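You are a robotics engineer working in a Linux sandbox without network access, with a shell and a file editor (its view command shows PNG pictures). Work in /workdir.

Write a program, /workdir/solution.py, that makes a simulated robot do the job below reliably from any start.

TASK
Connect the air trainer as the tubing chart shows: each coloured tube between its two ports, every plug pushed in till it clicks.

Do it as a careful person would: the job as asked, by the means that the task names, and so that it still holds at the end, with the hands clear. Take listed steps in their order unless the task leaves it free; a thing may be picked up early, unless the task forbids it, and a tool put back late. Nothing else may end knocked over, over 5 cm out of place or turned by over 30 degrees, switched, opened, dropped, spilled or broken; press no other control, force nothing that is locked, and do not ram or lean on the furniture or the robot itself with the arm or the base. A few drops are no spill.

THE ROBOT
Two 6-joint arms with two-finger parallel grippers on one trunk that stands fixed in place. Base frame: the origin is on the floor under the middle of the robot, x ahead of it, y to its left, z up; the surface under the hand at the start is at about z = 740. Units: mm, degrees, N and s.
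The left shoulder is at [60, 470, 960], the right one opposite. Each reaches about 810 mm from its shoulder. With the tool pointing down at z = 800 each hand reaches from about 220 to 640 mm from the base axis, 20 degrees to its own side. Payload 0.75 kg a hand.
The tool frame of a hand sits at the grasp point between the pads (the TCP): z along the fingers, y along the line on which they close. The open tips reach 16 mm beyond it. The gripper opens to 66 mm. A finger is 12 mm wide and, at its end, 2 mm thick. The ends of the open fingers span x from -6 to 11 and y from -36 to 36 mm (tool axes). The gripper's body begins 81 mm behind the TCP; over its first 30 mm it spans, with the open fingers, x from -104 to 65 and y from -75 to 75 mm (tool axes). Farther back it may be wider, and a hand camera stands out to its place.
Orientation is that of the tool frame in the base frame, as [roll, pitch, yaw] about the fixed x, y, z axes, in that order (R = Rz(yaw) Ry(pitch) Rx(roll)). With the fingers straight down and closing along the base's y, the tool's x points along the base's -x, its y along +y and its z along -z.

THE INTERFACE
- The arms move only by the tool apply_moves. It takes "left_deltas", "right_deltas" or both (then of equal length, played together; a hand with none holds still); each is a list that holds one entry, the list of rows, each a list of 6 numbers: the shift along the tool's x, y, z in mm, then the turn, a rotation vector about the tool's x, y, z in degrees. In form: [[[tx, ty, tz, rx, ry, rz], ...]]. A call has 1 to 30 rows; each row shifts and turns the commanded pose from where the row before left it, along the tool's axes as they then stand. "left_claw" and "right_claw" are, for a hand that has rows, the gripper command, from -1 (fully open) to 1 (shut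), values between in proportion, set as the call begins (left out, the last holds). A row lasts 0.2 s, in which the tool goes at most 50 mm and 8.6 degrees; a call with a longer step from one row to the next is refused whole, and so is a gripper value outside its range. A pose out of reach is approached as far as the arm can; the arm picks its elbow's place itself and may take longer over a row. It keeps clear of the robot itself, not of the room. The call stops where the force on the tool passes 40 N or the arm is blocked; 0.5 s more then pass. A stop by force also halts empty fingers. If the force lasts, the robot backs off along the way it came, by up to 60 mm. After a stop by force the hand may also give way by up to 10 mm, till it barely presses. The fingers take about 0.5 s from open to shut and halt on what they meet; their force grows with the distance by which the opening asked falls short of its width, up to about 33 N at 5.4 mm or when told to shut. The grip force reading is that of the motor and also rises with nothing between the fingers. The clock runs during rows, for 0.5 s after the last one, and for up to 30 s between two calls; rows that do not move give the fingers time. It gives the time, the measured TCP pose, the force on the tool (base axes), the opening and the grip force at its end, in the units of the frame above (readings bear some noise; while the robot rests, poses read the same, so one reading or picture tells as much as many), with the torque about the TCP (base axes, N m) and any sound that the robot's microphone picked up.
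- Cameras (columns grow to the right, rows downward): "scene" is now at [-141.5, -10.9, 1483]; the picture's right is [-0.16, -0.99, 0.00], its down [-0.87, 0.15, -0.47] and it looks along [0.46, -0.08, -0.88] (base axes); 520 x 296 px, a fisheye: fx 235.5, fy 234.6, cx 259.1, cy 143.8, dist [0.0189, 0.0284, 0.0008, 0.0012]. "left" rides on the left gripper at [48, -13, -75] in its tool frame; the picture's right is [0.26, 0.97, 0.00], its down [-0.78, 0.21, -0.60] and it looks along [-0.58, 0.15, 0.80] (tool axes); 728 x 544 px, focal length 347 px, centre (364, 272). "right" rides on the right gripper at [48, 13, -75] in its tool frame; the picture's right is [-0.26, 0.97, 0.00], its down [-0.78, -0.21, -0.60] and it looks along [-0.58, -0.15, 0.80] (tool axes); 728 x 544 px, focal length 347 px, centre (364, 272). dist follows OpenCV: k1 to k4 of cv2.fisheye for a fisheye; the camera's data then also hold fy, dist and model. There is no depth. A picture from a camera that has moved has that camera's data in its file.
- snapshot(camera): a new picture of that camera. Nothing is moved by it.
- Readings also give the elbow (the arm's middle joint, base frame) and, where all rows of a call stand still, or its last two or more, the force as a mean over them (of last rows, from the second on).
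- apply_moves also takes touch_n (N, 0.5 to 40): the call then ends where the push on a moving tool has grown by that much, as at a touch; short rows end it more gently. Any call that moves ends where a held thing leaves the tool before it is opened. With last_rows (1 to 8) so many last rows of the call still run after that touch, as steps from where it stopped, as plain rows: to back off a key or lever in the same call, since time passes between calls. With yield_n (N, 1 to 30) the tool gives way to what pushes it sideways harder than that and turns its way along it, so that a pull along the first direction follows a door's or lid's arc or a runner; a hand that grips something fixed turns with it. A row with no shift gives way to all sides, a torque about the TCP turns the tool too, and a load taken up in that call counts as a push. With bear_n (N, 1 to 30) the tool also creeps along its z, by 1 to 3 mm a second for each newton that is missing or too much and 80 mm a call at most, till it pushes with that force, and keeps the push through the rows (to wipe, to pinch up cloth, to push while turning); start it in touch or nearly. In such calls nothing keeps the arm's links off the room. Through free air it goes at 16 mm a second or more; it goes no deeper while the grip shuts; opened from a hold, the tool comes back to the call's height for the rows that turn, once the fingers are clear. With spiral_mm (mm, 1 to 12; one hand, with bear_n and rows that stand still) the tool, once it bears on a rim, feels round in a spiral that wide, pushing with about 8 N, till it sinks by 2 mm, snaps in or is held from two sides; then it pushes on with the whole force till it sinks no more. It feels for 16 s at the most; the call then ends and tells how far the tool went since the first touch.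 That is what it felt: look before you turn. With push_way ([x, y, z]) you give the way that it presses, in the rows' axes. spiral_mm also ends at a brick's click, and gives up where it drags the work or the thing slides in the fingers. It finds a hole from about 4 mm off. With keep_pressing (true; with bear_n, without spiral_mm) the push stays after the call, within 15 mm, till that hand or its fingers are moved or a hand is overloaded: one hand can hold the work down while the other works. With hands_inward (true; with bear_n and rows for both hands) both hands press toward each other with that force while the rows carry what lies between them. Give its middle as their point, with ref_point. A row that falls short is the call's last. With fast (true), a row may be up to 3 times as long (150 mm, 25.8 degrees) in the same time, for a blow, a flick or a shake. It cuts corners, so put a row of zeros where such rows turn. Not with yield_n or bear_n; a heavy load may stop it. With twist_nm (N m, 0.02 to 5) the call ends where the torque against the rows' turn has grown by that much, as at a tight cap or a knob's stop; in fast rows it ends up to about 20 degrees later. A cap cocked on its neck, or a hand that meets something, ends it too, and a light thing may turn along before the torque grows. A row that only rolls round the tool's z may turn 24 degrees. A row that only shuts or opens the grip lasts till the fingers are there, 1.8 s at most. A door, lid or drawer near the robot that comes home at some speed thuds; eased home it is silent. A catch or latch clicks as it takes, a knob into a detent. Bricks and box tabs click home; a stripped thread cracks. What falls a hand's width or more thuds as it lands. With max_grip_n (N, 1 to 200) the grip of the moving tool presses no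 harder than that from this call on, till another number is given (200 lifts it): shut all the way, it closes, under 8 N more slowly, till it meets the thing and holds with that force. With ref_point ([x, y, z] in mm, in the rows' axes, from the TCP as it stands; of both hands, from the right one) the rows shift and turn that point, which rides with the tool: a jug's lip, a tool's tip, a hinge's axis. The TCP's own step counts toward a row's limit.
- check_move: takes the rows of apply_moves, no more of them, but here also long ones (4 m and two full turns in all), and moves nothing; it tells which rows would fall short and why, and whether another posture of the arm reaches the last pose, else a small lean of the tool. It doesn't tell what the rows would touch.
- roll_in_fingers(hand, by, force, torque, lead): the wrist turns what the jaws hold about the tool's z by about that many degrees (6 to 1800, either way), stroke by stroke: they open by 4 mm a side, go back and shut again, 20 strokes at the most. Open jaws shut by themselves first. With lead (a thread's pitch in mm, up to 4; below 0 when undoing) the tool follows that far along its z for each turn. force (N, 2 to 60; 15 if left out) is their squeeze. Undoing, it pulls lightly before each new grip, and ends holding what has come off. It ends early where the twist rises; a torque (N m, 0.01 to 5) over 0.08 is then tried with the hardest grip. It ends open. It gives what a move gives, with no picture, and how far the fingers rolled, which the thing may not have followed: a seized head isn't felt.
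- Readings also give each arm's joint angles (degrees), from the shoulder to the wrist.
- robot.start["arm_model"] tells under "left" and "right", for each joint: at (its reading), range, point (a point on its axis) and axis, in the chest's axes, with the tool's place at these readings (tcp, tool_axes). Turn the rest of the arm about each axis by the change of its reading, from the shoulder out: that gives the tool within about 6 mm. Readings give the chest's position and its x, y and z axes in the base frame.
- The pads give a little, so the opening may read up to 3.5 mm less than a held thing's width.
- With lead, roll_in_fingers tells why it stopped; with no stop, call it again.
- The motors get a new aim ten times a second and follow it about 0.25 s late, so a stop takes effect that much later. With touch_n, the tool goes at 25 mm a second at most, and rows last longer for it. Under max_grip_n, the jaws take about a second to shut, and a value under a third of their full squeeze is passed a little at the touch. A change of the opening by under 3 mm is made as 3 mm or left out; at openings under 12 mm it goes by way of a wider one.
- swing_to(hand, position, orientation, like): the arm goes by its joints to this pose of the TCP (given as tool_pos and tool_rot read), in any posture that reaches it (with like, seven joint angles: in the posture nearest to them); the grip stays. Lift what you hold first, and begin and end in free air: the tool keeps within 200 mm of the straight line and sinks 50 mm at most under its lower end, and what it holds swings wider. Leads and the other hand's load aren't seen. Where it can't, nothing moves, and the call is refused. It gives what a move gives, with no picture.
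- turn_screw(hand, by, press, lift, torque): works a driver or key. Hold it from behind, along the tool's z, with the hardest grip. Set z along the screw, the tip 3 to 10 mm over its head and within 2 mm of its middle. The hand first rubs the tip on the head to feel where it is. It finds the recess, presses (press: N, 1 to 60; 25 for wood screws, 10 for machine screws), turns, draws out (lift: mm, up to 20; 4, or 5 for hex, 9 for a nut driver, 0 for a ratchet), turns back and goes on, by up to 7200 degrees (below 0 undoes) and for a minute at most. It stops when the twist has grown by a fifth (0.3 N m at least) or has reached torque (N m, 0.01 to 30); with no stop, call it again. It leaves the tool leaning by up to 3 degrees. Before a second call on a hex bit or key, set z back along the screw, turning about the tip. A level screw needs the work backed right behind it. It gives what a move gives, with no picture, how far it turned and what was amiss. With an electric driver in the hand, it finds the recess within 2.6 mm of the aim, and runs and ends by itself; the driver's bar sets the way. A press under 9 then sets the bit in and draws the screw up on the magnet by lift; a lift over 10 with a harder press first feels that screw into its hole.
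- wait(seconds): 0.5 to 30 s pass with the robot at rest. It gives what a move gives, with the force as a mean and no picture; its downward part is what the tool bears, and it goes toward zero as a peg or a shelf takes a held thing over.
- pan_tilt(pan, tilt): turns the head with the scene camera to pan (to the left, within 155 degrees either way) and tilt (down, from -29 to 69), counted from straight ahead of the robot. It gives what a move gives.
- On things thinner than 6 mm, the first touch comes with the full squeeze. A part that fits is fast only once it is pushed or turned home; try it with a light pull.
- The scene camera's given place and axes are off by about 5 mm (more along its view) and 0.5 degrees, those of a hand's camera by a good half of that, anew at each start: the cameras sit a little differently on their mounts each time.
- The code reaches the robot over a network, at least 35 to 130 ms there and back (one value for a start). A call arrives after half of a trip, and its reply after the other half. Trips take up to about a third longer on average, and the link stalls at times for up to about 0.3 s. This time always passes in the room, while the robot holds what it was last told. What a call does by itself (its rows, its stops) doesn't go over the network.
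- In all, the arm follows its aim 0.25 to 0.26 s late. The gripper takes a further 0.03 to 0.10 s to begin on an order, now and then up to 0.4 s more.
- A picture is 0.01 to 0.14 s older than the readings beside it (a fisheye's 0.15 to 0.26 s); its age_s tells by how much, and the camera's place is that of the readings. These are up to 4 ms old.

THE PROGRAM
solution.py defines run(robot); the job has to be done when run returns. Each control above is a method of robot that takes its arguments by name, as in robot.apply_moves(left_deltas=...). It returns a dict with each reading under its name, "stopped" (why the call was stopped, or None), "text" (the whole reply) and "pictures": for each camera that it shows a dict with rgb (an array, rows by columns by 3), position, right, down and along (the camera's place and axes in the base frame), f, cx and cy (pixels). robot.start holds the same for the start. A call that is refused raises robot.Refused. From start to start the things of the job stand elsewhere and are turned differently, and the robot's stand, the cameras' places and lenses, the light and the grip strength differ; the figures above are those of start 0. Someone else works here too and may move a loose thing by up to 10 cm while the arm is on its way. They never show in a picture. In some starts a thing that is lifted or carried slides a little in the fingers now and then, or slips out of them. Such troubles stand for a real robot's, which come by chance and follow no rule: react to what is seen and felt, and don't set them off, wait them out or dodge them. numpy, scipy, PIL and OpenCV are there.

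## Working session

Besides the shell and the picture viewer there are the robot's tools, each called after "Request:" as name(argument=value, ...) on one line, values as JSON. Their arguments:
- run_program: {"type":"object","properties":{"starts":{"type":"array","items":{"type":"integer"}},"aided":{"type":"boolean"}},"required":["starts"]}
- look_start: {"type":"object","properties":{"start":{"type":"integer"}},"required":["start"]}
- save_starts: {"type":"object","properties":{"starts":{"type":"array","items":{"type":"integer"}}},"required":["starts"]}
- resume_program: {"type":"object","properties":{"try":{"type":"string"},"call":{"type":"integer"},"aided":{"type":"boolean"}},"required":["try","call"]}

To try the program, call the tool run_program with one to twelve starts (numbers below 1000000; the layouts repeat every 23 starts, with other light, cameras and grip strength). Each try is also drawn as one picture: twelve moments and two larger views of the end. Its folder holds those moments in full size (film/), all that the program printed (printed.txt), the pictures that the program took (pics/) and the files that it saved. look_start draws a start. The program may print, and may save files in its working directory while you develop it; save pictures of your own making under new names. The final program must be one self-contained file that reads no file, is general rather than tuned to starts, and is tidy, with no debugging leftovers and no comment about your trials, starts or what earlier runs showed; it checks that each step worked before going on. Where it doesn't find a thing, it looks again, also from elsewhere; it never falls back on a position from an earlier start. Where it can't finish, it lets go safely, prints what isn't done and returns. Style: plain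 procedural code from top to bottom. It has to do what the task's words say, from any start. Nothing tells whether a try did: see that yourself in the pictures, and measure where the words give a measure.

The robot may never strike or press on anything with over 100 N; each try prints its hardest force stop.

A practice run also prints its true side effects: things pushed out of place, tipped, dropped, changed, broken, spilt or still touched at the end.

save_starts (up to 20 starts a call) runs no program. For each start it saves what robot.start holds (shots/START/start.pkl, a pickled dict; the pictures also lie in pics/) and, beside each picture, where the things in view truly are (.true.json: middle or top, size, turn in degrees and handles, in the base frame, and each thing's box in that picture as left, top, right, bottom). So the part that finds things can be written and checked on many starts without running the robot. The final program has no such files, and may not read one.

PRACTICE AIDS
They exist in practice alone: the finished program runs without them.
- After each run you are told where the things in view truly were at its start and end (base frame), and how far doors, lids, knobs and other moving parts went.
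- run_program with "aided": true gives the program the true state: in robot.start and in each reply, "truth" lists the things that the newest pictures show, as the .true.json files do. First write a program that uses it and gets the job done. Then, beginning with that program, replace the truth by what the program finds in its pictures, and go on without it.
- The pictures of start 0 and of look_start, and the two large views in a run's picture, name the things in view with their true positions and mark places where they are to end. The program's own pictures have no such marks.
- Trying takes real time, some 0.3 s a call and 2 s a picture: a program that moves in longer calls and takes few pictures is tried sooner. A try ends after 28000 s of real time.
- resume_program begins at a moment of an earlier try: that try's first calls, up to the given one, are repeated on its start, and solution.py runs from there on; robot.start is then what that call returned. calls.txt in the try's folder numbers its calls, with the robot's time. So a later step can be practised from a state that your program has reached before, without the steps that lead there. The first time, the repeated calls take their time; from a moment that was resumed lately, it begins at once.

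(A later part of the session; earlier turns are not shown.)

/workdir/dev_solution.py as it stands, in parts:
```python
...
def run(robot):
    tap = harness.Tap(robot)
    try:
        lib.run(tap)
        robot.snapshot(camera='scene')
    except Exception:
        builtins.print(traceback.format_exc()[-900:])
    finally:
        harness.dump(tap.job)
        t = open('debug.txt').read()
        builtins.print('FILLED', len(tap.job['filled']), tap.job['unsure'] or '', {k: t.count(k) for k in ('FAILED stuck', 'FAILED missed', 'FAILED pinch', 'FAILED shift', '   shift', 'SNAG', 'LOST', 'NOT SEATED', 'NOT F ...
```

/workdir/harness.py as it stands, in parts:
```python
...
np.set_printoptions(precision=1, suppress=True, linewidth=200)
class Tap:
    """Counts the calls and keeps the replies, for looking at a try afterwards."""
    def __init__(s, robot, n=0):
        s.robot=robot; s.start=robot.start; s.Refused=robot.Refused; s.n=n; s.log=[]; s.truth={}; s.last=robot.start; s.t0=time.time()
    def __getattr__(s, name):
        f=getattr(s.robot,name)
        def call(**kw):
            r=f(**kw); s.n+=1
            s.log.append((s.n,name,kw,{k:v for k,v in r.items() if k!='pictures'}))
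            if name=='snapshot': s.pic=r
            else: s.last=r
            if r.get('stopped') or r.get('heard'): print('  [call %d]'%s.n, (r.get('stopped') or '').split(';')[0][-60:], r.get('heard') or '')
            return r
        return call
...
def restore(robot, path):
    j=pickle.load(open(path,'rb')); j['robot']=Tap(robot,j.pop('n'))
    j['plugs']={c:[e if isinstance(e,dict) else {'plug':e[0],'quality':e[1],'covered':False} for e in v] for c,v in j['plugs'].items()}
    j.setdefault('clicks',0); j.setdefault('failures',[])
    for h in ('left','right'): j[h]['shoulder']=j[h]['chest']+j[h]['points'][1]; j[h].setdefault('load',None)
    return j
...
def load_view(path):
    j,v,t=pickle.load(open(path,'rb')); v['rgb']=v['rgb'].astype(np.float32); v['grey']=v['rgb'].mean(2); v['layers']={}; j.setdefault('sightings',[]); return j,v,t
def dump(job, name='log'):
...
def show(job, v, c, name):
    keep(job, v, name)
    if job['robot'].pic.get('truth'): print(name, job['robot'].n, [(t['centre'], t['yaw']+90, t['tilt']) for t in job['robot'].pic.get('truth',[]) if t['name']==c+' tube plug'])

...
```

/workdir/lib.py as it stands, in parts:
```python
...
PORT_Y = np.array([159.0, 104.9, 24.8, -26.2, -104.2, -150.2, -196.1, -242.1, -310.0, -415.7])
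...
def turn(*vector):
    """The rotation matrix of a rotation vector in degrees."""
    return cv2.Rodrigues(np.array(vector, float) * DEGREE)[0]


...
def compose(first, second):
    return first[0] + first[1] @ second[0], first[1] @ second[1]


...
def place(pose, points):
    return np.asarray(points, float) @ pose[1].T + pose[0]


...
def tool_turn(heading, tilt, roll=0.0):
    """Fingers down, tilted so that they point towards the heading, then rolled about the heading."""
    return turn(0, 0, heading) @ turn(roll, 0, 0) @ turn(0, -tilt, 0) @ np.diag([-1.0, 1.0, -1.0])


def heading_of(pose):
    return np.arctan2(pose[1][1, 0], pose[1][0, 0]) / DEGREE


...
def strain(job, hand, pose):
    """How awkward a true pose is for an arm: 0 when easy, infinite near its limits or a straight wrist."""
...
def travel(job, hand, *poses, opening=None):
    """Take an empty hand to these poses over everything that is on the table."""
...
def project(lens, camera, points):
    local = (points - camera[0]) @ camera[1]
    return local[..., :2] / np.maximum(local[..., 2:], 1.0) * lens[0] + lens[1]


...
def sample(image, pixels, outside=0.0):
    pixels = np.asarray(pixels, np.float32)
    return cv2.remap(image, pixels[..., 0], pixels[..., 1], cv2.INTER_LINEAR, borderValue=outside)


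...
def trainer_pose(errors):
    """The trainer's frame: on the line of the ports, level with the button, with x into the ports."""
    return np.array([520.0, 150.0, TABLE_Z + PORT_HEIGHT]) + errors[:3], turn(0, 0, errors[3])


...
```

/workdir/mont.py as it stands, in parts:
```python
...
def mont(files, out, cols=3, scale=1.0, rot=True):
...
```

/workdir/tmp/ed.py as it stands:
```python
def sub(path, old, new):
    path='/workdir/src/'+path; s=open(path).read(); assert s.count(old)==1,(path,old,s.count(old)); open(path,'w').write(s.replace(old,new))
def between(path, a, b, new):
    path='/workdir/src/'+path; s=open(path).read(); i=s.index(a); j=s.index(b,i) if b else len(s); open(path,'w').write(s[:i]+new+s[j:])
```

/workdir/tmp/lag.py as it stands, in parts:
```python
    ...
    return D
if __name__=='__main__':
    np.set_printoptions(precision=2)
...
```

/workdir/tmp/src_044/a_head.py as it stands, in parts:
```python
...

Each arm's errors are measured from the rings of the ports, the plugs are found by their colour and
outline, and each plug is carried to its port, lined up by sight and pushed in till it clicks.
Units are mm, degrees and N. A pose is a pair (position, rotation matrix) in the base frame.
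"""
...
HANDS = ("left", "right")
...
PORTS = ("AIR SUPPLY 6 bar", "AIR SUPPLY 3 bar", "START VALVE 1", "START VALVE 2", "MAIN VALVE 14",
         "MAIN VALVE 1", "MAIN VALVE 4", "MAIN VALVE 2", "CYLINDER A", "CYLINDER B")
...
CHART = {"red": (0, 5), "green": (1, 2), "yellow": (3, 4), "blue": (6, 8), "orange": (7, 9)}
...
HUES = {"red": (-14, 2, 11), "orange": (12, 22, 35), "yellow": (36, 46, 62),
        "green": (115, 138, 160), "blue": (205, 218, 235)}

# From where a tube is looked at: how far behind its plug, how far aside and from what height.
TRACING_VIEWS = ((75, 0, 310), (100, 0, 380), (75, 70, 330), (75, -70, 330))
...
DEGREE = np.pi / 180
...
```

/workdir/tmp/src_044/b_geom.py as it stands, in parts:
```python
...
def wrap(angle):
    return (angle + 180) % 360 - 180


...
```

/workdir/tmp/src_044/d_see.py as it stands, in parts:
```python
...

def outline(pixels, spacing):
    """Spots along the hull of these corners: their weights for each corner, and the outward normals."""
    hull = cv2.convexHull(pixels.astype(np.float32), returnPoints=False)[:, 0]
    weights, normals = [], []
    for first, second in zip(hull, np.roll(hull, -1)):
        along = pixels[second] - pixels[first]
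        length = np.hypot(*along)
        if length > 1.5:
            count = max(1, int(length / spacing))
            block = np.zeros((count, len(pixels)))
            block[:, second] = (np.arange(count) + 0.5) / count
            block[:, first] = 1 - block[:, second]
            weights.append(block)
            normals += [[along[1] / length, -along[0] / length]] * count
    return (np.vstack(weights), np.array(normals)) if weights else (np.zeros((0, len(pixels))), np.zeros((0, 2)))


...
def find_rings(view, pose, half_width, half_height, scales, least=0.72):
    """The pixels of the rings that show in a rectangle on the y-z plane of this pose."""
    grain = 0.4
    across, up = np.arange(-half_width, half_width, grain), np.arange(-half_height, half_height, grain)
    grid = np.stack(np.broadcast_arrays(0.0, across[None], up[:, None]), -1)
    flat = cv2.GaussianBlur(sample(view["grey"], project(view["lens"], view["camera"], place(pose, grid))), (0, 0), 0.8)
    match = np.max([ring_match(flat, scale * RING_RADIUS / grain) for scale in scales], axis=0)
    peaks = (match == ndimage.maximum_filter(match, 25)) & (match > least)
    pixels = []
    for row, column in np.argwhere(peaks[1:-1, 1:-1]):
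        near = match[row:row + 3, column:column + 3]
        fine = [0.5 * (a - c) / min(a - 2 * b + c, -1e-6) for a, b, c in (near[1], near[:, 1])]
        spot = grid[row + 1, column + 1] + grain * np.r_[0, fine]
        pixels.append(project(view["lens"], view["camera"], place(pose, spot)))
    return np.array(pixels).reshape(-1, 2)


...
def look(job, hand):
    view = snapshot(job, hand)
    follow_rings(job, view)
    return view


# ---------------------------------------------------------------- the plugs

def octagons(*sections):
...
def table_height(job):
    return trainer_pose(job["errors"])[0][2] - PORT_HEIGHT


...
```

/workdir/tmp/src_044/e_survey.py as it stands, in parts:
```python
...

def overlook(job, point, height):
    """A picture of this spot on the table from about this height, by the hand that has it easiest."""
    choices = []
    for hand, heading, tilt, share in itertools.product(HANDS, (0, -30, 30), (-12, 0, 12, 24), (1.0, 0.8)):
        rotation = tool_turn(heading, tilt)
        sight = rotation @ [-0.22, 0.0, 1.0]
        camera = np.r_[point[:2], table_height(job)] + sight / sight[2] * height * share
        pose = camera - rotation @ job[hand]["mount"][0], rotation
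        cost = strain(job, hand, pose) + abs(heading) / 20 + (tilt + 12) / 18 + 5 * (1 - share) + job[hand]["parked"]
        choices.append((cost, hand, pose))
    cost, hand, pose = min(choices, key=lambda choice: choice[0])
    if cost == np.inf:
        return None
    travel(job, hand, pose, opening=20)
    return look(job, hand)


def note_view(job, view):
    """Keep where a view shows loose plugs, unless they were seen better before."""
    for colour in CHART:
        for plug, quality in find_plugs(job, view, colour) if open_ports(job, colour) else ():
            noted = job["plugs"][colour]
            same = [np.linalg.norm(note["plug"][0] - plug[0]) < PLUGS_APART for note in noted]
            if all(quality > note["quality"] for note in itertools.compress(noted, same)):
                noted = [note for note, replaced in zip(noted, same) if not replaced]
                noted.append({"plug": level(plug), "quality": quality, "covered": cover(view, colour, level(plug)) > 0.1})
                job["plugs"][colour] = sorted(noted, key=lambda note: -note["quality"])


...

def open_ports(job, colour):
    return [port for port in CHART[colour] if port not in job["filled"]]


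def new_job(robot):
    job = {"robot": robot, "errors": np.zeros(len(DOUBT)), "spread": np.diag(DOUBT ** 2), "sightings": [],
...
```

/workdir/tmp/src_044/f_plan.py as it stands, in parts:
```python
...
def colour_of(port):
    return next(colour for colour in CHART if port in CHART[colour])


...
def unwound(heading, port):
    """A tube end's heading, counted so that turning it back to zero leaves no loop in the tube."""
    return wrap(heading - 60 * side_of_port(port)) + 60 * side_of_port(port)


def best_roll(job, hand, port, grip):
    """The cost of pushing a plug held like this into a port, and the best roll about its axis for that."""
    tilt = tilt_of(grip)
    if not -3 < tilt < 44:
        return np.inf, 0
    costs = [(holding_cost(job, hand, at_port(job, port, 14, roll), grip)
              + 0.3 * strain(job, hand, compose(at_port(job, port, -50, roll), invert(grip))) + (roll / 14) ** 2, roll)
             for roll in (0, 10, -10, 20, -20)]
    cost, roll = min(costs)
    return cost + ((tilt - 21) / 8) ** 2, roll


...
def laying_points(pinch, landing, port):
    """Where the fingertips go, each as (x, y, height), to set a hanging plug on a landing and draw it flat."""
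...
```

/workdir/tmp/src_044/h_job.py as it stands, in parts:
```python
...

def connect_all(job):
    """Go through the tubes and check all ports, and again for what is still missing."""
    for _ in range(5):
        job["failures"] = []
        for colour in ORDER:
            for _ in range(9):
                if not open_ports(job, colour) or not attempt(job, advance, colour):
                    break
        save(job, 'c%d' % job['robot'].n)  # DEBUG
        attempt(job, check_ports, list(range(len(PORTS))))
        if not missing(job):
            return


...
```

View /workdir/tmp/m.png

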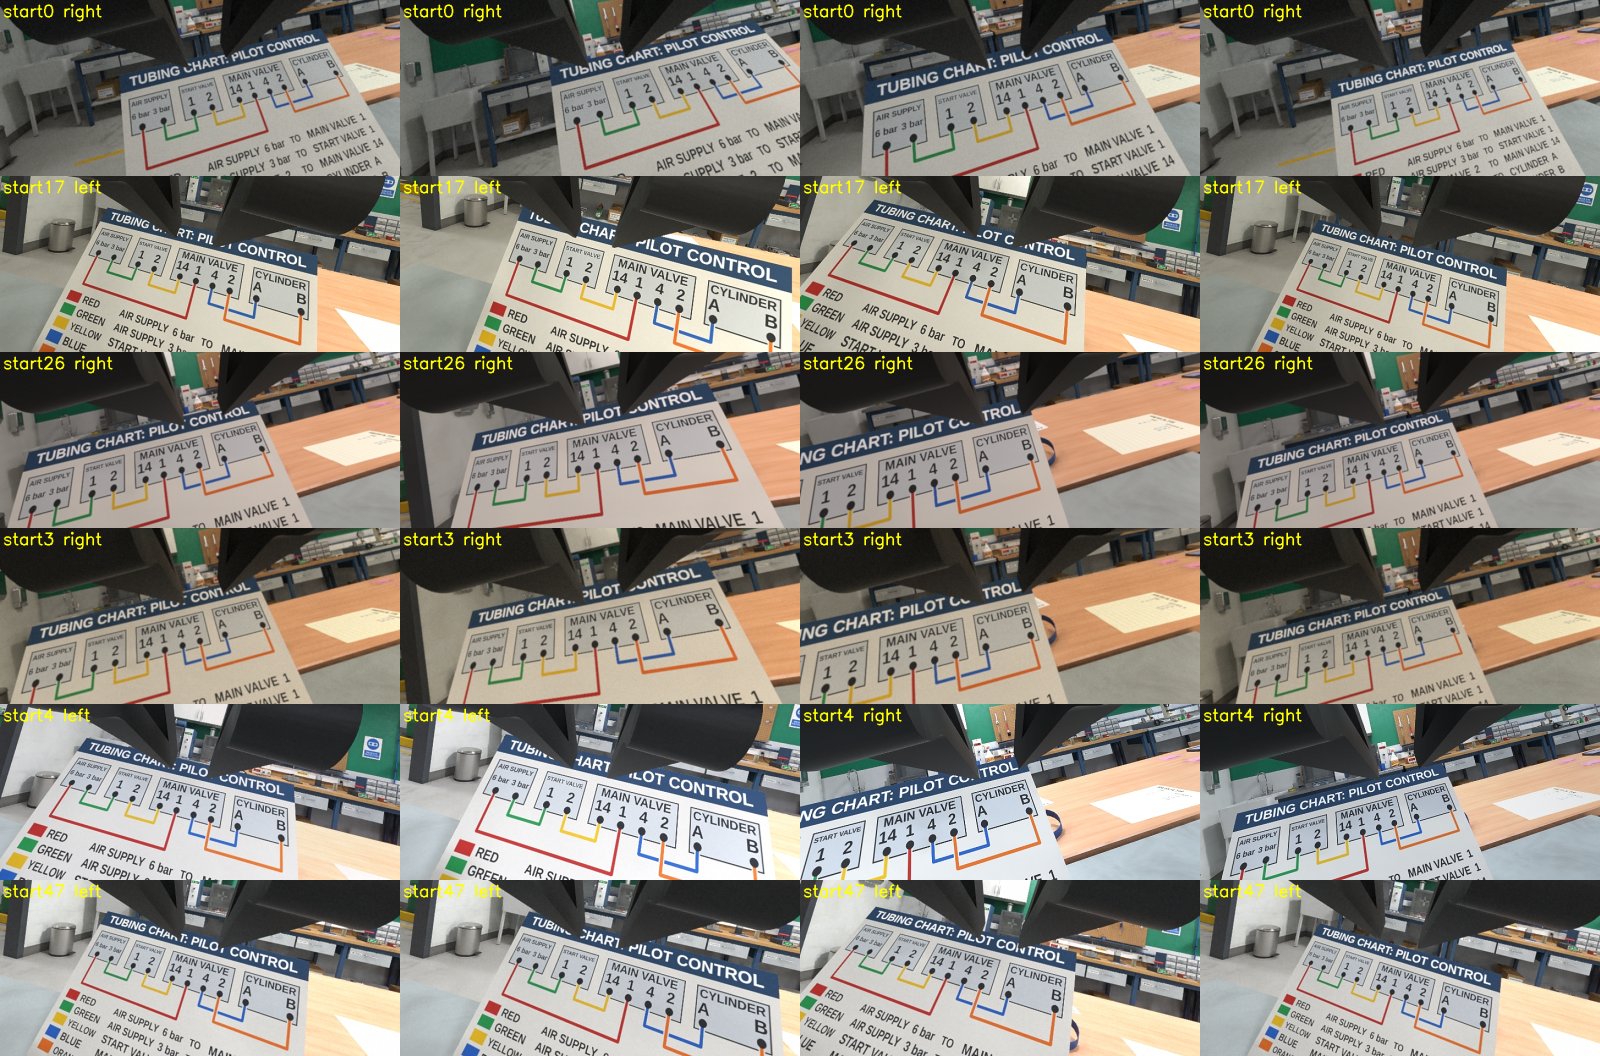

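```bash
cd /workdir && cat > tmp/chart.py <<'E'
import glob,sys,builtins
sys.path.insert(0,'/workdir')
from lib import *; from harness import *; from mont import mont
print=builtins.print
def chart_pose(job):
    return compose(trainer_pose(job["errors"]), (np.array([220.0, PORT_Y[[0, -1]].mean(), 155.0]), turn(0, 25, 0)))

def flatten(job, view):
    grid = np.stack(np.broadcast_arrays(0.0, -np.arange(-400.0, 400)[None], -np.arange(-90.0, 110)[:, None]), -1)
    return sample(view["rgb"], project(view["lens"], view["camera"], place(chart_pose(job), grid)))
if __name__=='__main__':
    ims=[]
    for f in sorted(glob.glob('runs/046_*/v/*chart.pkl'))[::2]:
        j,v,t=load_view(f); im=flatten(j,v).astype(np.uint8)[:,:,::-1].copy(); cv2.putText(im,f.split('/')[1][4:]+' '+v['hand'],(5,30),0,1.0,(0,255,255),2); ims.append(im)
    mont(ims,'tmp/m.png',2,1.0)
E
python3 tmp/chart.py
```

```text
(no output)
```

View /workdir/tmp/m.png

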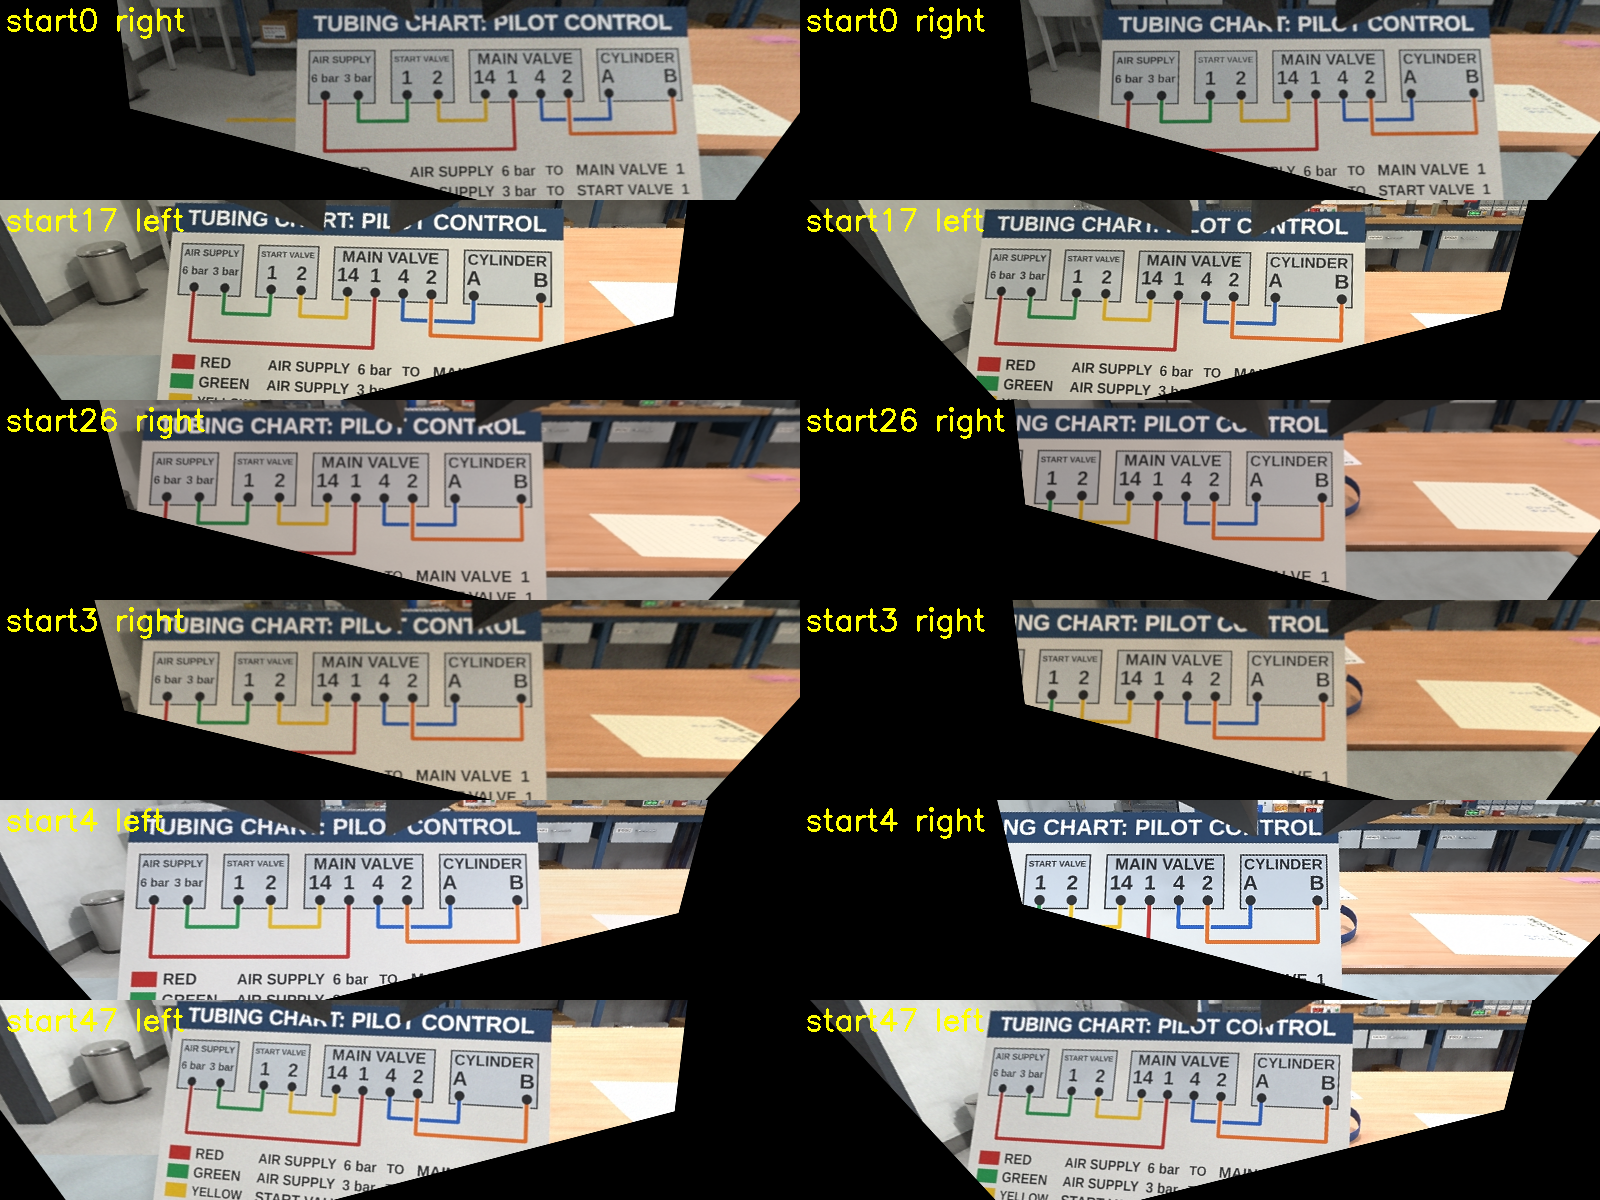

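```bash
cd /workdir && cat >> tmp/chart.py <<'E'

def read_diagram(job, view, dbg=None):
    """The two ports of each colour, told by the line that runs down from each dot of the chart. None if unclear."""
    grid = np.stack(np.broadcast_arrays(0.0, np.arange(400.0, -400, -1)[None], np.arange(70.0, -90, -1)[:, None]), -1)
    flat = 1 + sample(view["rgb"], project(view["lens"], view["camera"], place(chart_pose(job), grid)))
    small, large = (cv2.morphologyEx(flat.mean(axis=2), cv2.MORPH_CLOSE,
                                     cv2.getStructuringElement(cv2.MORPH_ELLIPSE, (size, size))) for size in (7, 17))
    darkness = cv2.GaussianBlur(1 - small / large, (0, 0), 2.0)
    lines = cv2.blur(flat, (2, 9))
    ink = cv2.cvtColor(lines / ndimage.grey_closing(lines, (1, 13, 1)), cv2.COLOR_RGB2HSV)
    dots = []
    for row, column in np.argwhere(((darkness == ndimage.maximum_filter(darkness, 15)) & (darkness > 0.25))[:-15, 3:]):
        hue, saturation, _ = max(ink[row + 15, column:column + 7], key=lambda pixel: pixel[1])
        if saturation > 0.25:
            dots.append((column, row, min(HUES, key=lambda colour: abs(wrap(hue - HUES[colour][1])))))
        if dbg is not None: dbg.append((column,row,darkness[row,column+3],hue,saturation))
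    for first, last in itertools.combinations(sorted(dots), 2):
        colours = [colour for column, row, colour in sorted(dots) if first[0] <= column <= last[0]
                   and abs(row - np.interp(column, (first[0], last[0]), (first[1], last[1]))) < 4]
        if sorted(colours) == sorted(2 * list(HUES)):
            return {colour: tuple(port for port, each in enumerate(colours) if each == colour) for colour in HUES}
    return None
if __name__=='__main__':
    for f in sorted(glob.glob('runs/04[56]_*/v/*chart.pkl')):
        j,v,t=load_view(f); dbg=[]; r=read_diagram(j,v,dbg)
        good=sorted(d for d in dbg if d[4]>0.25); bad=[d for d in dbg if d[4]<=0.25]
        print(f[5:17], 'OK' if r==CHART else r, len(good), 'dark %.2f sat %.2f'%(min(d[2] for d in good),min(d[4] for d in good)), [int(wrap(d[3])) for d in good], len(bad), '%.2f'%max([d[4] for d in bad],default=0))
E
python3 tmp/chart.py
```

```text
045_start0/v None 17 dark 0.50 sat 0.25 [2, 134, -149, 135, -143, 46, -146, 45, -149, -149, 2, -138, -148, -150, 18, -136, -149] 50 0.24
045_start0/v OK 16 dark 0.53 sat 0.26 [0, 137, -147, 136, -148, 45, -148, 46, -149, 2, -138, -149, 19, -138, -148, 19] 43 0.21
045_start0/v None 15 dark 0.43 sat 0.25 [-149, 3, 136, -147, 136, -147, 46, -149, 45, -151, -149, 3, -139, 19, -137] 41 0.23
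045_start10/ None 17 dark 0.26 sat 0.25 [137, -149, -149, -150, 137, -149, 46, 47, -150, -151, 3, -141, 23, -150, -140, 23, 35] 44 0.25
045_start10/ None 19 dark 0.38 sat 0.26 [-150, -148, 47, -147, -151, -149, 47, -149, 3, -151, -141, 23, -149, -140, -149, -150, 23, 35, -176] 45 0.25
045_start10/ None 17 dark 0.29 sat 0.26 [138, -148, -149, -149, -149, 139, -149, 46, 46, -149, 2, -140, -154, 22, -148, -141, 22] 43 0.25
045_start17/ None 14 dark 0.43 sat 0.25 [5, 135, -149, -151, 136, 46, -150, 47, -151, 3, -151, -141, 23, -142] 39 0.23
045_start17/ None 16 dark 0.35 sat 0.27 [4, 135, -151, -150, 135, -150, 46, 47, -153, 3, -150, -152, -141, 23, -142, -151] 36 0.24
045_start17/ None 15 dark 0.47 sat 0.27 [-149, 3, 136, -150, -150, 137, -149, 47, -150, 47, -151, 3, -141, 23, -150] 29 0.25
045_start20/ None 11 dark 0.28 sat 0.32 [138, 138, -152, 46, 46, 2, -140, 21, -139, 20, 36] 46 0.23
045_start20/ None 14 dark 0.29 sat 0.26 [-148, -150, 139, -149, 46, -149, 46, -150, 2, -140, -155, 21, -140, 21] 42 0.24
045_start20/ None 10 dark 0.31 sat 0.26 [-165, 1, 140, 140, -151, 47, -152, 47, 1, -142] 35 0.21
045_start3/v None 16 dark 0.40 sat 0.29 [-148, 132, -148, 44, -149, 45, -150, -149, 3, -138, -149, -152, 19, -136, 20, -146] 48 0.21
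045_start3/v None 15 dark 0.27 sat 0.30 [-150, -150, 46, -151, -151, 4, -139, -149, -152, 20, -138, -150, 19, 31, -177] 49 0.22
045_start3/v None 17 dark 0.30 sat 0.27 [-149, 132, -147, 45, -148, 44, -150, -149, 3, -137, -151, -151, 20, -136, -148, 19, -147] 51 0.22
045_start4/v None 17 dark 0.25 sat 0.36 [-147, -148, 143, -147, 47, -147, -147, 47, -149, 0, -149, -142, 23, -147, -140, -147, 23] 46 0.22
045_start4/v None 23 dark 0.37 sat 0.26 [-146, -145, -147, -146, 47, -149, -147, 0, -146, -142, -147, -153, 23, -149, -147, -142, -145, -145, -146, -146, 24, 29, -174] 44 0.10
045_start4/v None 14 dark 0.30 sat 0.29 [0, 141, -151, 141, -147, 47, -147, -148, 48, -148, 0, -142, 23, -142] 35 0.13
046_start0/v OK 11 dark 0.25 sat 0.45 [-154, 1, 139, 139, 46, 46, 1, -140, 20, -138, 20] 51 0.14
046_start0/v OK 14 dark 0.56 sat 0.39 [-151, 1, 138, -149, 138, -153, 45, 46, -150, 2, -140, 20, -139, 20] 50 0.22
046_start0/v OK 10 dark 0.62 sat 0.59 [1, 140, 140, 46, 44, 2, -139, 21, -140, 21] 38 0.11
046_start0/v OK 10 dark 0.55 sat 0.46 [1, 137, 138, 45, 44, 2, -139, 20, -137, 19] 46 0.07
046_start17/ OK 10 dark 0.69 sat 0.55 [4, 137, 139, 47, 47, 2, -142, 23, -141, 23] 38 0.07
046_start17/ OK 10 dark 0.69 sat 0.59 [3, 139, 139, 46, 46, 1, -141, 22, -142, 27] 26 0.10
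046_start17/ OK 13 dark 0.52 sat 0.32 [3, 137, 138, 47, 47, 2, -141, 23, -142, -153, 22, -163, -150] 39 0.21
046_start17/ OK 10 dark 0.69 sat 0.52 [4, 136, 138, 47, 47, 2, -142, 23, -142, 23] 39 0.25
046_start26/ OK 17 dark 0.38 sat 0.25 [1, 139, -155, 139, 46, 46, -152, 1, -140, -151, 21, -139, -149, 21, -156, -146, -159] 37 0.22
046_start26/ OK 13 dark 0.62 sat 0.27 [1, 137, -154, 138, 46, -151, 46, 1, -140, 21, -140, 21, -157] 35 0.07
046_start26/ None 8 dark 0.69 sat 0.61 [141, 46, 46, 1, -140, 21, -140, 20] 42 0.18
046_start26/ OK 14 dark 0.25 sat 0.28 [1, 137, 138, 45, 45, 1, -139, 20, -138, 20, -138, -150, -153, -145] 41 0.24
046_start3/v OK 13 dark 0.38 sat 0.29 [3, 136, 136, 45, 46, -154, 2, -140, 21, -139, -152, 21, -147] 45 0.25
046_start3/v OK 12 dark 0.60 sat 0.31 [3, 133, 136, 45, -153, 45, 2, -139, 21, -140, 21, -157] 36 0.17
046_start3/v None 8 dark 0.66 sat 0.55 [138, 46, 45, 2, -139, 21, -139, 20] 32 0.11
046_start3/v OK 13 dark 0.34 sat 0.26 [3, 134, -153, 134, 45, 46, 3, -139, 20, -138, 20, -147, -143] 44 0.23
046_start4/v OK 15 dark 0.29 sat 0.25 [0, 142, -153, 143, 47, -149, -152, 48, -149, 0, -143, 23, -142, 24, -152] 33 0.21
046_start4/v OK 10 dark 0.68 sat 0.59 [0, 142, 142, 47, 47, 0, -141, 22, -141, 26] 32 0.23
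046_start4/v None 14 dark 0.29 sat 0.30 [-152, -149, 53, -149, -149, 47, -149, 0, -149, -141, 22, -141, 21, -153] 39 0.24
046_start4/v OK 18 dark 0.27 sat 0.32 [0, 143, -149, 143, -147, 47, -147, -149, 47, -149, 0, -143, 23, -147, -142, 23, -137, -160] 40 0.22
046_start47/ OK 10 dark 0.55 sat 0.45 [1, 139, 140, 46, 46, 0, -141, 22, -141, 22] 42 0.14
046_start47/ None 10 dark 0.58 sat 0.47 [1, 140, 140, 46, 46, 0, -141, 21, -142, 52] 33 0.04
046_start47/ OK 14 dark 0.45 sat 0.28 [1, 138, 140, 46, 46, -151, 0, -151, -141, 21, -140, -147, 22, -169] 40 0.16
046_start47/ OK 11 dark 0.39 sat 0.29 [1, 139, 140, 46, 47, 1, -141, 22, -141, -152, 22] 34 0.03
```

```bash
cd /workdir && cat tmp/ed.py && grep -n "CHART\|colour_of\|side_of_port\|unwound\|laying_points" src/*.py
```

```text
def sub(path, old, new):
    path='/workdir/src/'+path; s=open(path).read(); assert s.count(old)==1,(path,old,s.count(old)); open(path,'w').write(s.replace(old,new))
def between(path, a, b, new):
    path='/workdir/src/'+path; s=open(path).read(); i=s.index(a); j=s.index(b,i) if b else len(s); open(path,'w').write(s[:i]+new+s[j:])
src/a_head.py:27:CHART = {"red": (0, 5), "green": (1, 2), "yellow": (3, 4), "blue": (6, 8), "orange": (7, 9)}
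src/d_see.py:379:    return [at_port(job, port, SEATED, 0) for port in CHART[colour] if port in job["filled"]]
src/d_see.py:458:    covered = sum(sample(colour_layers(view, other)[0], pixels) for other in CHART if other != colour)
src/e_survey.py:52:    for colour in CHART:
src/e_survey.py:66:    middle = hints[0] if hints else port_points(job["errors"])[list(CHART[colour])].mean(axis=0)
src/e_survey.py:89:    return [port for port in CHART[colour] if port not in job["filled"]]
src/e_survey.py:96:        job[notes] = {colour: [] for colour in CHART}
src/f_plan.py:80:def colour_of(port):
src/f_plan.py:81:    return next(colour for colour in CHART if port in CHART[colour])
src/f_plan.py:84:def side_of_port(port):
src/f_plan.py:85:    return 1 if port == CHART[colour_of(port)][0] else -1
src/f_plan.py:88:def unwound(heading, port):
src/f_plan.py:90:    return wrap(heading - 60 * side_of_port(port)) + 60 * side_of_port(port)
src/f_plan.py:116:        if cost < np.inf and abs(turned + unwound(heading_of(plug), port)) < 120:
src/f_plan.py:194:            turned = 45 * side_of_port(port) - unwound(heading + 180, port)
src/f_plan.py:202:def laying_points(pinch, landing, port):
src/f_plan.py:204:    way = 0.0 if pinch["whole"] else 45 * side_of_port(port) * DEGREE
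src/f_plan.py:214:    target = ports[list(CHART[colour]) if pinch["whole"] else [port], 1].mean()
src/f_plan.py:221:        points = laying_points(pinch, landing, port)[[0, -1]]
src/g_act.py:144:    top, *laying = laying_points(pinch, landing, port)
src/g_act.py:236:    others = [place(invert(plug), other[0]) for colour in CHART if open_ports(job, colour)
src/h_job.py:62:    colour = colour_of(port)
src/h_job.py:92:    colour, grip, again = colour_of(port), grip_for(TILTS[1]), port in job["unsure"]
src/h_job.py:123:            job["hints"][colour_of(port)].append(at_port(job, port, -50, 0)[0])
src/h_job.py:178:        print(f"Not done: the {colour_of(port)} tube has not clicked into {PORTS[port]}.")
```

```bash
cd /workdir && python3 - <<'E'
import sys; sys.path.insert(0,'tmp')
from ed import *
sub('a_head.py','''Each arm's errors are measured from the rings of the ports, the plugs are found by their colour and
outline, and each plug is carried to its port, lined up by sight and pushed in till it clicks.
''','''Each arm's errors are measured from the rings of the ports, and the chart is read. The plugs are found by their
colour and outline, and each is carried to its port, lined up by sight and pushed in till it clicks.
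''')
sub('a_head.py','''CHART = {"red": (0, 5), "green": (1, 2), "yellow": (3, 4), "blue": (6, 8), "orange": (7, 9)}
ORDER = ("green", "orange", "red", "yellow", "blue")
''','''
# The tubes, in the order in which they are taken.
COLOURS = ("green", "orange", "red", "yellow", "blue")
''')
sub('a_head.py','''# From where a tube is looked at''','''# From where the chart is looked at: how far aside and from how far. The camera sees past the fingers along SIGHT.
CHART_VIEWS = ((0, 370), (70, 320), (-70, 320), (0, 300), (140, 370), (-140, 370), (0, 440))
SIGHT = np.array([-0.22, 0.0, 1.0])

# From where a tube is looked at''')
sub('d_see.py','''for port in CHART[colour] if port in job["filled"]]''','''for port in ports_of(job, colour) if port in job["filled"]]''')
sub('d_see.py','''for other in CHART if''','''for other in COLOURS if''')
sub('d_see.py','''# ---------------------------------------------------------------- the plugs
''','''# ---------------------------------------------------------------- the chart

def chart_pose(job):
    """Roughly where the diagram of the chart is, which leans back behind the trainer; its x goes into the board."""
    return compose(trainer_pose(job["errors"]), (np.array([220.0, PORT_Y[[0, -1]].mean(), 155.0]), turn(0, 25, 0)))


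def read_diagram(job, view):
    """The colour of each port, told by the line that runs down from its dot in the chart. None if it isn't clear."""
    grid = plane_grid(np.arange(400.0, -400, -1), np.arange(70.0, -90, -1))
    flat = 1 + sample(view["rgb"], project(view["lens"], view["camera"], place(chart_pose(job), grid)))
    discs = (cv2.getStructuringElement(cv2.MORPH_ELLIPSE, (size, size)) for size in (7, 17))
    without_strokes, without_dots = (cv2.morphologyEx(flat.mean(axis=2), cv2.MORPH_CLOSE, disc) for disc in discs)
    darkness = cv2.GaussianBlur(1 - without_strokes / without_dots, (0, 0), 2.0)
    peaks = (darkness == ndimage.maximum_filter(darkness, 15)) & (darkness > 0.25)
    lines = cv2.blur(flat, (2, 9))
    ink = cv2.cvtColor(lines / ndimage.grey_closing(lines, (1, 13, 1)), cv2.COLOR_RGB2HSV)
    dots = []
    for column, row in np.argwhere(peaks[:-15, 3:].T):
        hue, saturation, _ = max(ink[row + 15, column:column + 7], key=lambda pixel: pixel[1])
        if saturation > 0.25:
            dots.append((column, row, min(COLOURS, key=lambda colour: abs(wrap(hue - HUES[colour][1])))))
    for (left, left_row, _), (right, right_row, _) in itertools.combinations(dots, 2):
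        chart = [colour for column, row, colour in dots
                 if left <= column <= right and abs(row - np.interp(column, (left, right), (left_row, right_row))) < 4]
        if sorted(chart) == sorted(2 * COLOURS):
            return chart
    return None


def ports_of(job, colour):
    return [port for port, each in enumerate(job["chart"]) if each == colour]


def open_ports(job, colour):
    return [port for port in ports_of(job, colour) if port not in job["filled"]]


def side_of_port(job, port):
    return 1 if port == ports_of(job, job["chart"][port])[0] else -1


# ---------------------------------------------------------------- the plugs
''')
sub('d_see.py','''def outline(pixels''','''def plane_grid(across, up):
    """Points on the y-z plane, as rows by columns by 3."""
    return np.stack(np.broadcast_arrays(0.0, across[None], up[:, None]), -1)


def outline(pixels''')
sub('d_see.py','''    across, up = np.arange(-half_width, half_width, grain), np.arange(-half_height, half_height, grain)
    grid = np.stack(np.broadcast_arrays(0.0, across[None], up[:, None]), -1)
''','''    grid = plane_grid(np.arange(-half_width, half_width, grain), np.arange(-half_height, half_height, grain))
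''')
between('e_survey.py','def overlook(','def note_view(','''def easiest_look(job, choices):
    """Look from the cheapest of these (cost, hand, pose). None if none of them can be reached."""
    cost, hand, pose = min(choices, key=lambda choice: choice[0])
    if cost == np.inf:
        return None
    travel(job, hand, pose, opening=20)
    return look(job, hand)


def read_chart(job):
    """Look at the tubing chart from one place after another till its whole diagram is read."""
    for aside, distance in CHART_VIEWS:
        middle, choices = place(chart_pose(job), [0, aside, 0]), []
        for hand, heading, tilt in itertools.product(HANDS, (0, -15, 15, -30, 30), (40, 50, 60)):
            rotation = tool_turn(heading, tilt)
            pose = middle - rotation @ (distance * SIGHT + job[hand]["mount"][0]), rotation
            choices.append((strain(job, hand, pose) + abs(heading) / 10 + job[hand]["parked"], hand, pose))
        view = easiest_look(job, choices)
        view is not None and show(job, view, 'red', 'chart')  # DEBUG
        chart = None if view is None else read_diagram(job, view)
        print('CHART', aside, distance, chart)  # DEBUG
        if chart is not None:
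            return chart
    raise RuntimeError("the tubing chart can't be read")


def overlook(job, point, height):
    """A picture of this spot on the table from about this height, by the hand that has it easiest."""
    choices = []
    for hand, heading, tilt, share in itertools.product(HANDS, (0, -30, 30), (-12, 0, 12, 24), (1.0, 0.8)):
        rotation = tool_turn(heading, tilt)
        sight = rotation @ SIGHT
        camera = np.r_[point[:2], table_height(job)] + sight / sight[2] * height * share
        pose = camera - rotation @ job[hand]["mount"][0], rotation
        cost = strain(job, hand, pose) + abs(heading) / 20 + (tilt + 12) / 18 + 5 * (1 - share) + job[hand]["parked"]
        choices.append((cost, hand, pose))
    return easiest_look(job, choices)


''')
sub('e_survey.py','''    for colour in CHART:''','''    for colour in COLOURS:''')
sub('e_survey.py','''[list(CHART[colour])].mean''','''[ports_of(job, colour)].mean''')
sub('e_survey.py','''def open_ports(job, colour):
    return [port for port in CHART[colour] if port not in job["filled"]]


''','')
sub('e_survey.py','''{colour: [] for colour in CHART}''','''{colour: [] for colour in COLOURS}''')
between('f_plan.py','def colour_of(port)','def best_roll(','''def unwound(job, heading, port):
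    """A tube end's heading, counted so that turning it back to zero leaves no loop in the tube."""
    return wrap(heading - 60 * side_of_port(job, port)) + 60 * side_of_port(job, port)


''')
sub('f_plan.py','unwound(heading_of(plug), port)','unwound(job, heading_of(plug), port)')
sub('f_plan.py','45 * side_of_port(port) - unwound(heading + 180, port)','45 * side_of_port(job, port) - unwound(job, heading + 180, port)')
sub('f_plan.py','def laying_points(pinch','def laying_points(job, pinch')
sub('f_plan.py','45 * side_of_port(port) * DEGREE','45 * side_of_port(job, port) * DEGREE')
sub('f_plan.py','ports[list(CHART[colour]) if','ports[ports_of(job, colour) if')
sub('f_plan.py','points = laying_points(pinch','points = laying_points(job, pinch')
sub('g_act.py','laying_points(pinch','laying_points(job, pinch')
sub('g_act.py','for colour in CHART if','for colour in COLOURS if')
sub('h_job.py','colour = colour_of(port)','colour = job["chart"][port]')
sub('h_job.py','again = colour_of(port),','again = job["chart"][port],')
sub('h_job.py','job["hints"][colour_of(port)]','job["hints"][job["chart"][port]]')
sub('h_job.py','for colour in ORDER:','for colour in COLOURS:')
sub('h_job.py','''f"Not done: the {colour_of(port)} tube has not clicked into {PORTS[port]}."''','''f"Not done: no plug has clicked home in {PORTS[port]}."''')
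sub('h_job.py','''        connect_all(job)
        clear''','''        job["chart"] = read_chart(job)
        connect_all(job)
        clear''')
E
sed -i "s/    j.setdefault('clicks',0);/    j.setdefault('chart',CH); j.setdefault('clicks',0);/; s/j.setdefault('sightings',\[\]); return/j.setdefault('sightings',[]); j.setdefault('chart',CH); return/; s/^class Tap:/CH='red green green yellow yellow red blue orange blue orange'.split()\nclass Tap:/" harness.py
sed -i "s/'SIDESTEP', 'RETAKE')/'SIDESTEP', 'RETAKE', 'CHART')/; s/builtins.print('FILLED',/builtins.print('FILLED' if tap.job.get('chart')==harness.CH else 'WRONG CHART',/" dev_solution.py; cp dev_solution.py solution.py
./build.sh && grep -n "CHART\b\|ORDER" lib.py; python3 - <<'E'
import glob,sys,builtins
sys.path.insert(0,'/workdir')
from lib import *; from harness import *
rng=np.random.default_rng(0)
res={}
for f in sorted(glob.glob('runs/04[56]_*/v/*chart.pkl')):
    j,v,t=load_view(f); base=read_diagram(j,v); rgb=v['rgb']
    for name,fn in (('plain',lambda x:x),('dark',lambda x:0.45*x+rng.normal(0,3,x.shape)),('blur',lambda x:cv2.GaussianBlur(x,(0,0),1.3)),('bright',lambda x:x*1.4),('warm',lambda x:x*[1.15,1,0.8]),('cold',lambda x:x*[0.85,1,1.2]),('noise',lambda x:x+rng.normal(0,9,x.shape))):
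        v['rgb']=np.clip(fn(rgb),0,255).astype(np.float32); r=read_diagram(j,v)
        res.setdefault((name,base is not None),[]).append('.' if r==CH else '-' if r is None else 'X')
for k,x in res.items(): builtins.print(k,''.join(x))
E
```

```text
938:        print('CHART', aside, distance, chart)  # DEBUG
('plain', False) ---------------------
('dark', False) ---------------------
('blur', False) ---------------------
('bright', False) ---------------------
('warm', False) ---------------------
('cold', False) ---------------------
('noise', False) ---------------------
('plain', True) .....................
('dark', True) .....................
('blur', True) .....................
('bright', True) ......-.........-....
('warm', True) .....................
('cold', True) .....................
('noise', True) .....................
```

```bash
cd /workdir && cat > tmp/chart2.py <<'E'
import glob,sys,builtins,inspect
sys.path.insert(0,'/workdir')
import lib
from lib import *; from harness import *
src=inspect.getsource(read_diagram).replace("    for (left,","    DOTS[:]=dots\n    for (left,").replace("dots.append((column, row,","HS[column,row]=(round(float(hue)),round(float(saturation),2)); dots.append((column, row,")
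DOTS=[]; HS={}; exec(src)
for f in sorted(glob.glob('runs/046_*/v/*chart.pkl')):
    j,v,t=load_view(f); base=read_diagram(j,v); rgb=v['rgb']
    for g in (1.4,1.8):
        v['rgb']=np.clip(rgb*g,0,255).astype(np.float32); r=read_diagram(j,v)
        if base and not r: builtins.print(f[5:30],g,int(np.median(rgb[50:200,250:450])),[(int(c),int(r),k[0],*HS[c,r]) for c,r,k in DOTS if 55<r<110])
E
python3 tmp/chart2.py
```

```text
046_start0/v/0042_chart.p 1.8 163 [(319, 78, 'r', 2, 0.69), (352, 78, 'g', 135, 0.57), (400, 77, 'g', 135, 0.56), (431, 77, 'y', 60, 0.6), (478, 77, 'y', 60, 0.59), (505, 77, 'r', 4, 0.62), (532, 77, 'b', 219, 0.58), (560, 77, 'o', 30, 0.52), (600, 76, 'b', 220, 0.45), (662, 76, 'y', 35, 0.42)]
046_start0/v/0046_chart.p 1.8 171 [(321, 75, 'r', 3, 0.63), (354, 75, 'g', 133, 0.5), (404, 74, 'g', 133, 0.47), (435, 74, 'y', 60, 0.51), (482, 74, 'y', 60, 0.49), (510, 73, 'r', 5, 0.54), (538, 73, 'b', 219, 0.47), (566, 73, 'o', 30, 0.47), (607, 73, 'b', 222, 0.42), (671, 72, 'y', 36, 0.37)]
046_start17/v/0041_chart. 1.8 196 [(191, 67, 'r', 6, 0.69), (221, 68, 'g', 131, 0.55), (268, 69, 'g', 133, 0.58), (298, 70, 'y', 60, 0.62), (344, 71, 'y', 60, 0.64), (372, 72, 'r', 5, 0.69), (400, 73, 'b', 213, 0.65), (428, 74, 'y', 39, 0.67), (470, 75, 'b', 212, 0.65), (538, 77, 'y', 40, 0.69)]
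046_start17/v/0043_chart. 1.4 211 [(189, 64, 'r', 5, 0.73), (219, 65, 'g', 133, 0.59), (265, 67, 'g', 134, 0.6), (295, 68, 'y', 60, 0.71), (342, 70, 'y', 60, 0.72), (370, 71, 'r', 4, 0.72), (398, 72, 'b', 216, 0.69), (426, 74, 'o', 32, 0.73), (469, 75, 'b', 215, 0.7), (538, 78, 'y', 45, 0.66)]
046_start17/v/0043_chart. 1.8 211 [(189, 64, 'r', 5, 0.7), (219, 65, 'g', 133, 0.59), (265, 67, 'g', 134, 0.61), (295, 68, 'y', 60, 0.63), (342, 70, 'y', 60, 0.65), (370, 71, 'r', 6, 0.64), (398, 72, 'b', 207, 0.61), (426, 74, 'y', 46, 0.65), (469, 75, 'b', 204, 0.62), (538, 78, 'y', 60, 0.56)]
046_start17/v/0045_chart. 1.8 198 [(198, 71, 'r', 6, 0.68), (228, 71, 'g', 131, 0.55), (273, 73, 'g', 132, 0.58), (302, 73, 'y', 60, 0.63), (348, 74, 'y', 60, 0.67), (375, 75, 'r', 5, 0.71), (402, 76, 'b', 214, 0.66), (430, 76, 'y', 38, 0.68), (472, 77, 'b', 211, 0.65), (538, 79, 'y', 42, 0.66)]
046_start17/v/0047_chart. 1.8 186 [(187, 68, 'r', 6, 0.67), (219, 69, 'g', 130, 0.53), (266, 71, 'g', 131, 0.55), (296, 72, 'y', 60, 0.6), (343, 74, 'y', 60, 0.62), (371, 74, 'r', 5, 0.68), (399, 75, 'b', 216, 0.66), (427, 76, 'y', 36, 0.64), (470, 78, 'b', 214, 0.66), (537, 80, 'y', 38, 0.68)]
046_start3/v/0040_chart.p 1.8 165 [(164, 76, 'r', 7, 0.68), (196, 76, 'g', 125, 0.49), (245, 77, 'g', 125, 0.49), (276, 77, 'y', 60, 0.65), (324, 77, 'y', 60, 0.64), (352, 77, 'r', 7, 0.67), (381, 77, 'b', 218, 0.54), (409, 77, 'o', 31, 0.62), (451, 78, 'b', 220, 0.52), (518, 78, 'y', 34, 0.57)]
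046_start3/v/0042_chart.p 1.8 171 [(164, 76, 'r', 8, 0.59), (197, 76, 'g', 118, 0.4), (245, 76, 'g', 124, 0.46), (276, 76, 'y', 60, 0.61), (324, 77, 'y', 60, 0.59), (352, 77, 'r', 7, 0.68), (380, 77, 'b', 219, 0.54), (409, 77, 'o', 33, 0.66), (450, 78, 'b', 218, 0.62), (516, 78, 'y', 35, 0.67)]
046_start4/v/0041_chart.p 1.8 217 [(150, 80, 'r', 0, 0.61), (184, 80, 'g', 142, 0.57), (235, 80, 'g', 143, 0.59), (267, 80, 'y', 60, 0.5), (316, 80, 'y', 60, 0.5), (346, 80, 'r', 360, 0.56), (375, 80, 'b', 206, 0.61), (404, 80, 'y', 44, 0.54), (447, 80, 'b', 206, 0.6), (514, 80, 'y', 48, 0.51)]
046_start4/v/0043_chart.p 1.4 237 [(151, 78, 'r', 1, 0.65), (185, 78, 'g', 142, 0.6), (235, 78, 'g', 143, 0.62), (267, 78, 'y', 60, 0.62), (317, 78, 'y', 60, 0.63), (346, 78, 'r', 360, 0.64), (375, 78, 'b', 213, 0.67), (404, 78, 'o', 33, 0.62), (447, 78, 'b', 213, 0.67), (514, 78, 'y', 44, 0.57)]
046_start4/v/0043_chart.p 1.8 237 [(151, 78, 'r', 1, 0.56), (185, 78, 'g', 145, 0.57), (235, 78, 'g', 146, 0.58), (267, 78, 'y', 60, 0.51), (316, 78, 'y', 60, 0.52), (346, 78, 'r', 359, 0.54), (375, 78, 'b', 200, 0.58), (404, 78, 'y', 52, 0.51), (447, 78, 'b', 200, 0.58), (514, 78, 'y', 60, 0.45)]
046_start4/v/0048_chart.p 1.8 199 [(150, 81, 'r', 0, 0.61), (184, 81, 'g', 144, 0.67), (235, 81, 'g', 144, 0.66), (267, 81, 'y', 60, 0.63), (316, 81, 'y', 60, 0.6), (345, 81, 'r', 0, 0.64), (374, 81, 'b', 212, 0.71), (404, 81, 'y', 35, 0.62), (447, 81, 'b', 213, 0.7), (514, 81, 'o', 34, 0.59)]
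046_start47/v/0041_chart. 1.8 210 [(188, 61, 'r', 2, 0.52), (217, 62, 'g', 138, 0.45), (260, 65, 'g', 139, 0.49), (288, 66, 'y', 60, 0.47), (333, 69, 'y', 60, 0.52), (359, 70, 'r', 2, 0.58), (387, 72, 'b', 212, 0.61), (414, 73, 'y', 37, 0.61), (456, 76, 'b', 211, 0.63), (523, 79, 'y', 38, 0.63)]
046_start47/v/0045_chart. 1.8 204 [(199, 68, 'r', 3, 0.45), (227, 69, 'g', 137, 0.43), (268, 71, 'g', 139, 0.48), (295, 72, 'y', 60, 0.45), (338, 73, 'y', 60, 0.54), (364, 74, 'r', 2, 0.62), (390, 75, 'b', 215, 0.63), (417, 76, 'y', 36, 0.59), (458, 78, 'b', 212, 0.64), (524, 80, 'y', 38, 0.64)]
046_start47/v/0047_chart. 1.8 197 [(184, 61, 'r', 2, 0.48), (213, 63, 'g', 137, 0.42), (257, 66, 'g', 138, 0.44), (286, 67, 'y', 60, 0.42), (331, 70, 'y', 60, 0.49), (358, 71, 'r', 2, 0.59), (386, 73, 'b', 215, 0.61), (413, 75, 'y', 35, 0.59), (455, 77, 'b', 214, 0.64), (523, 81, 'y', 36, 0.62)]
```

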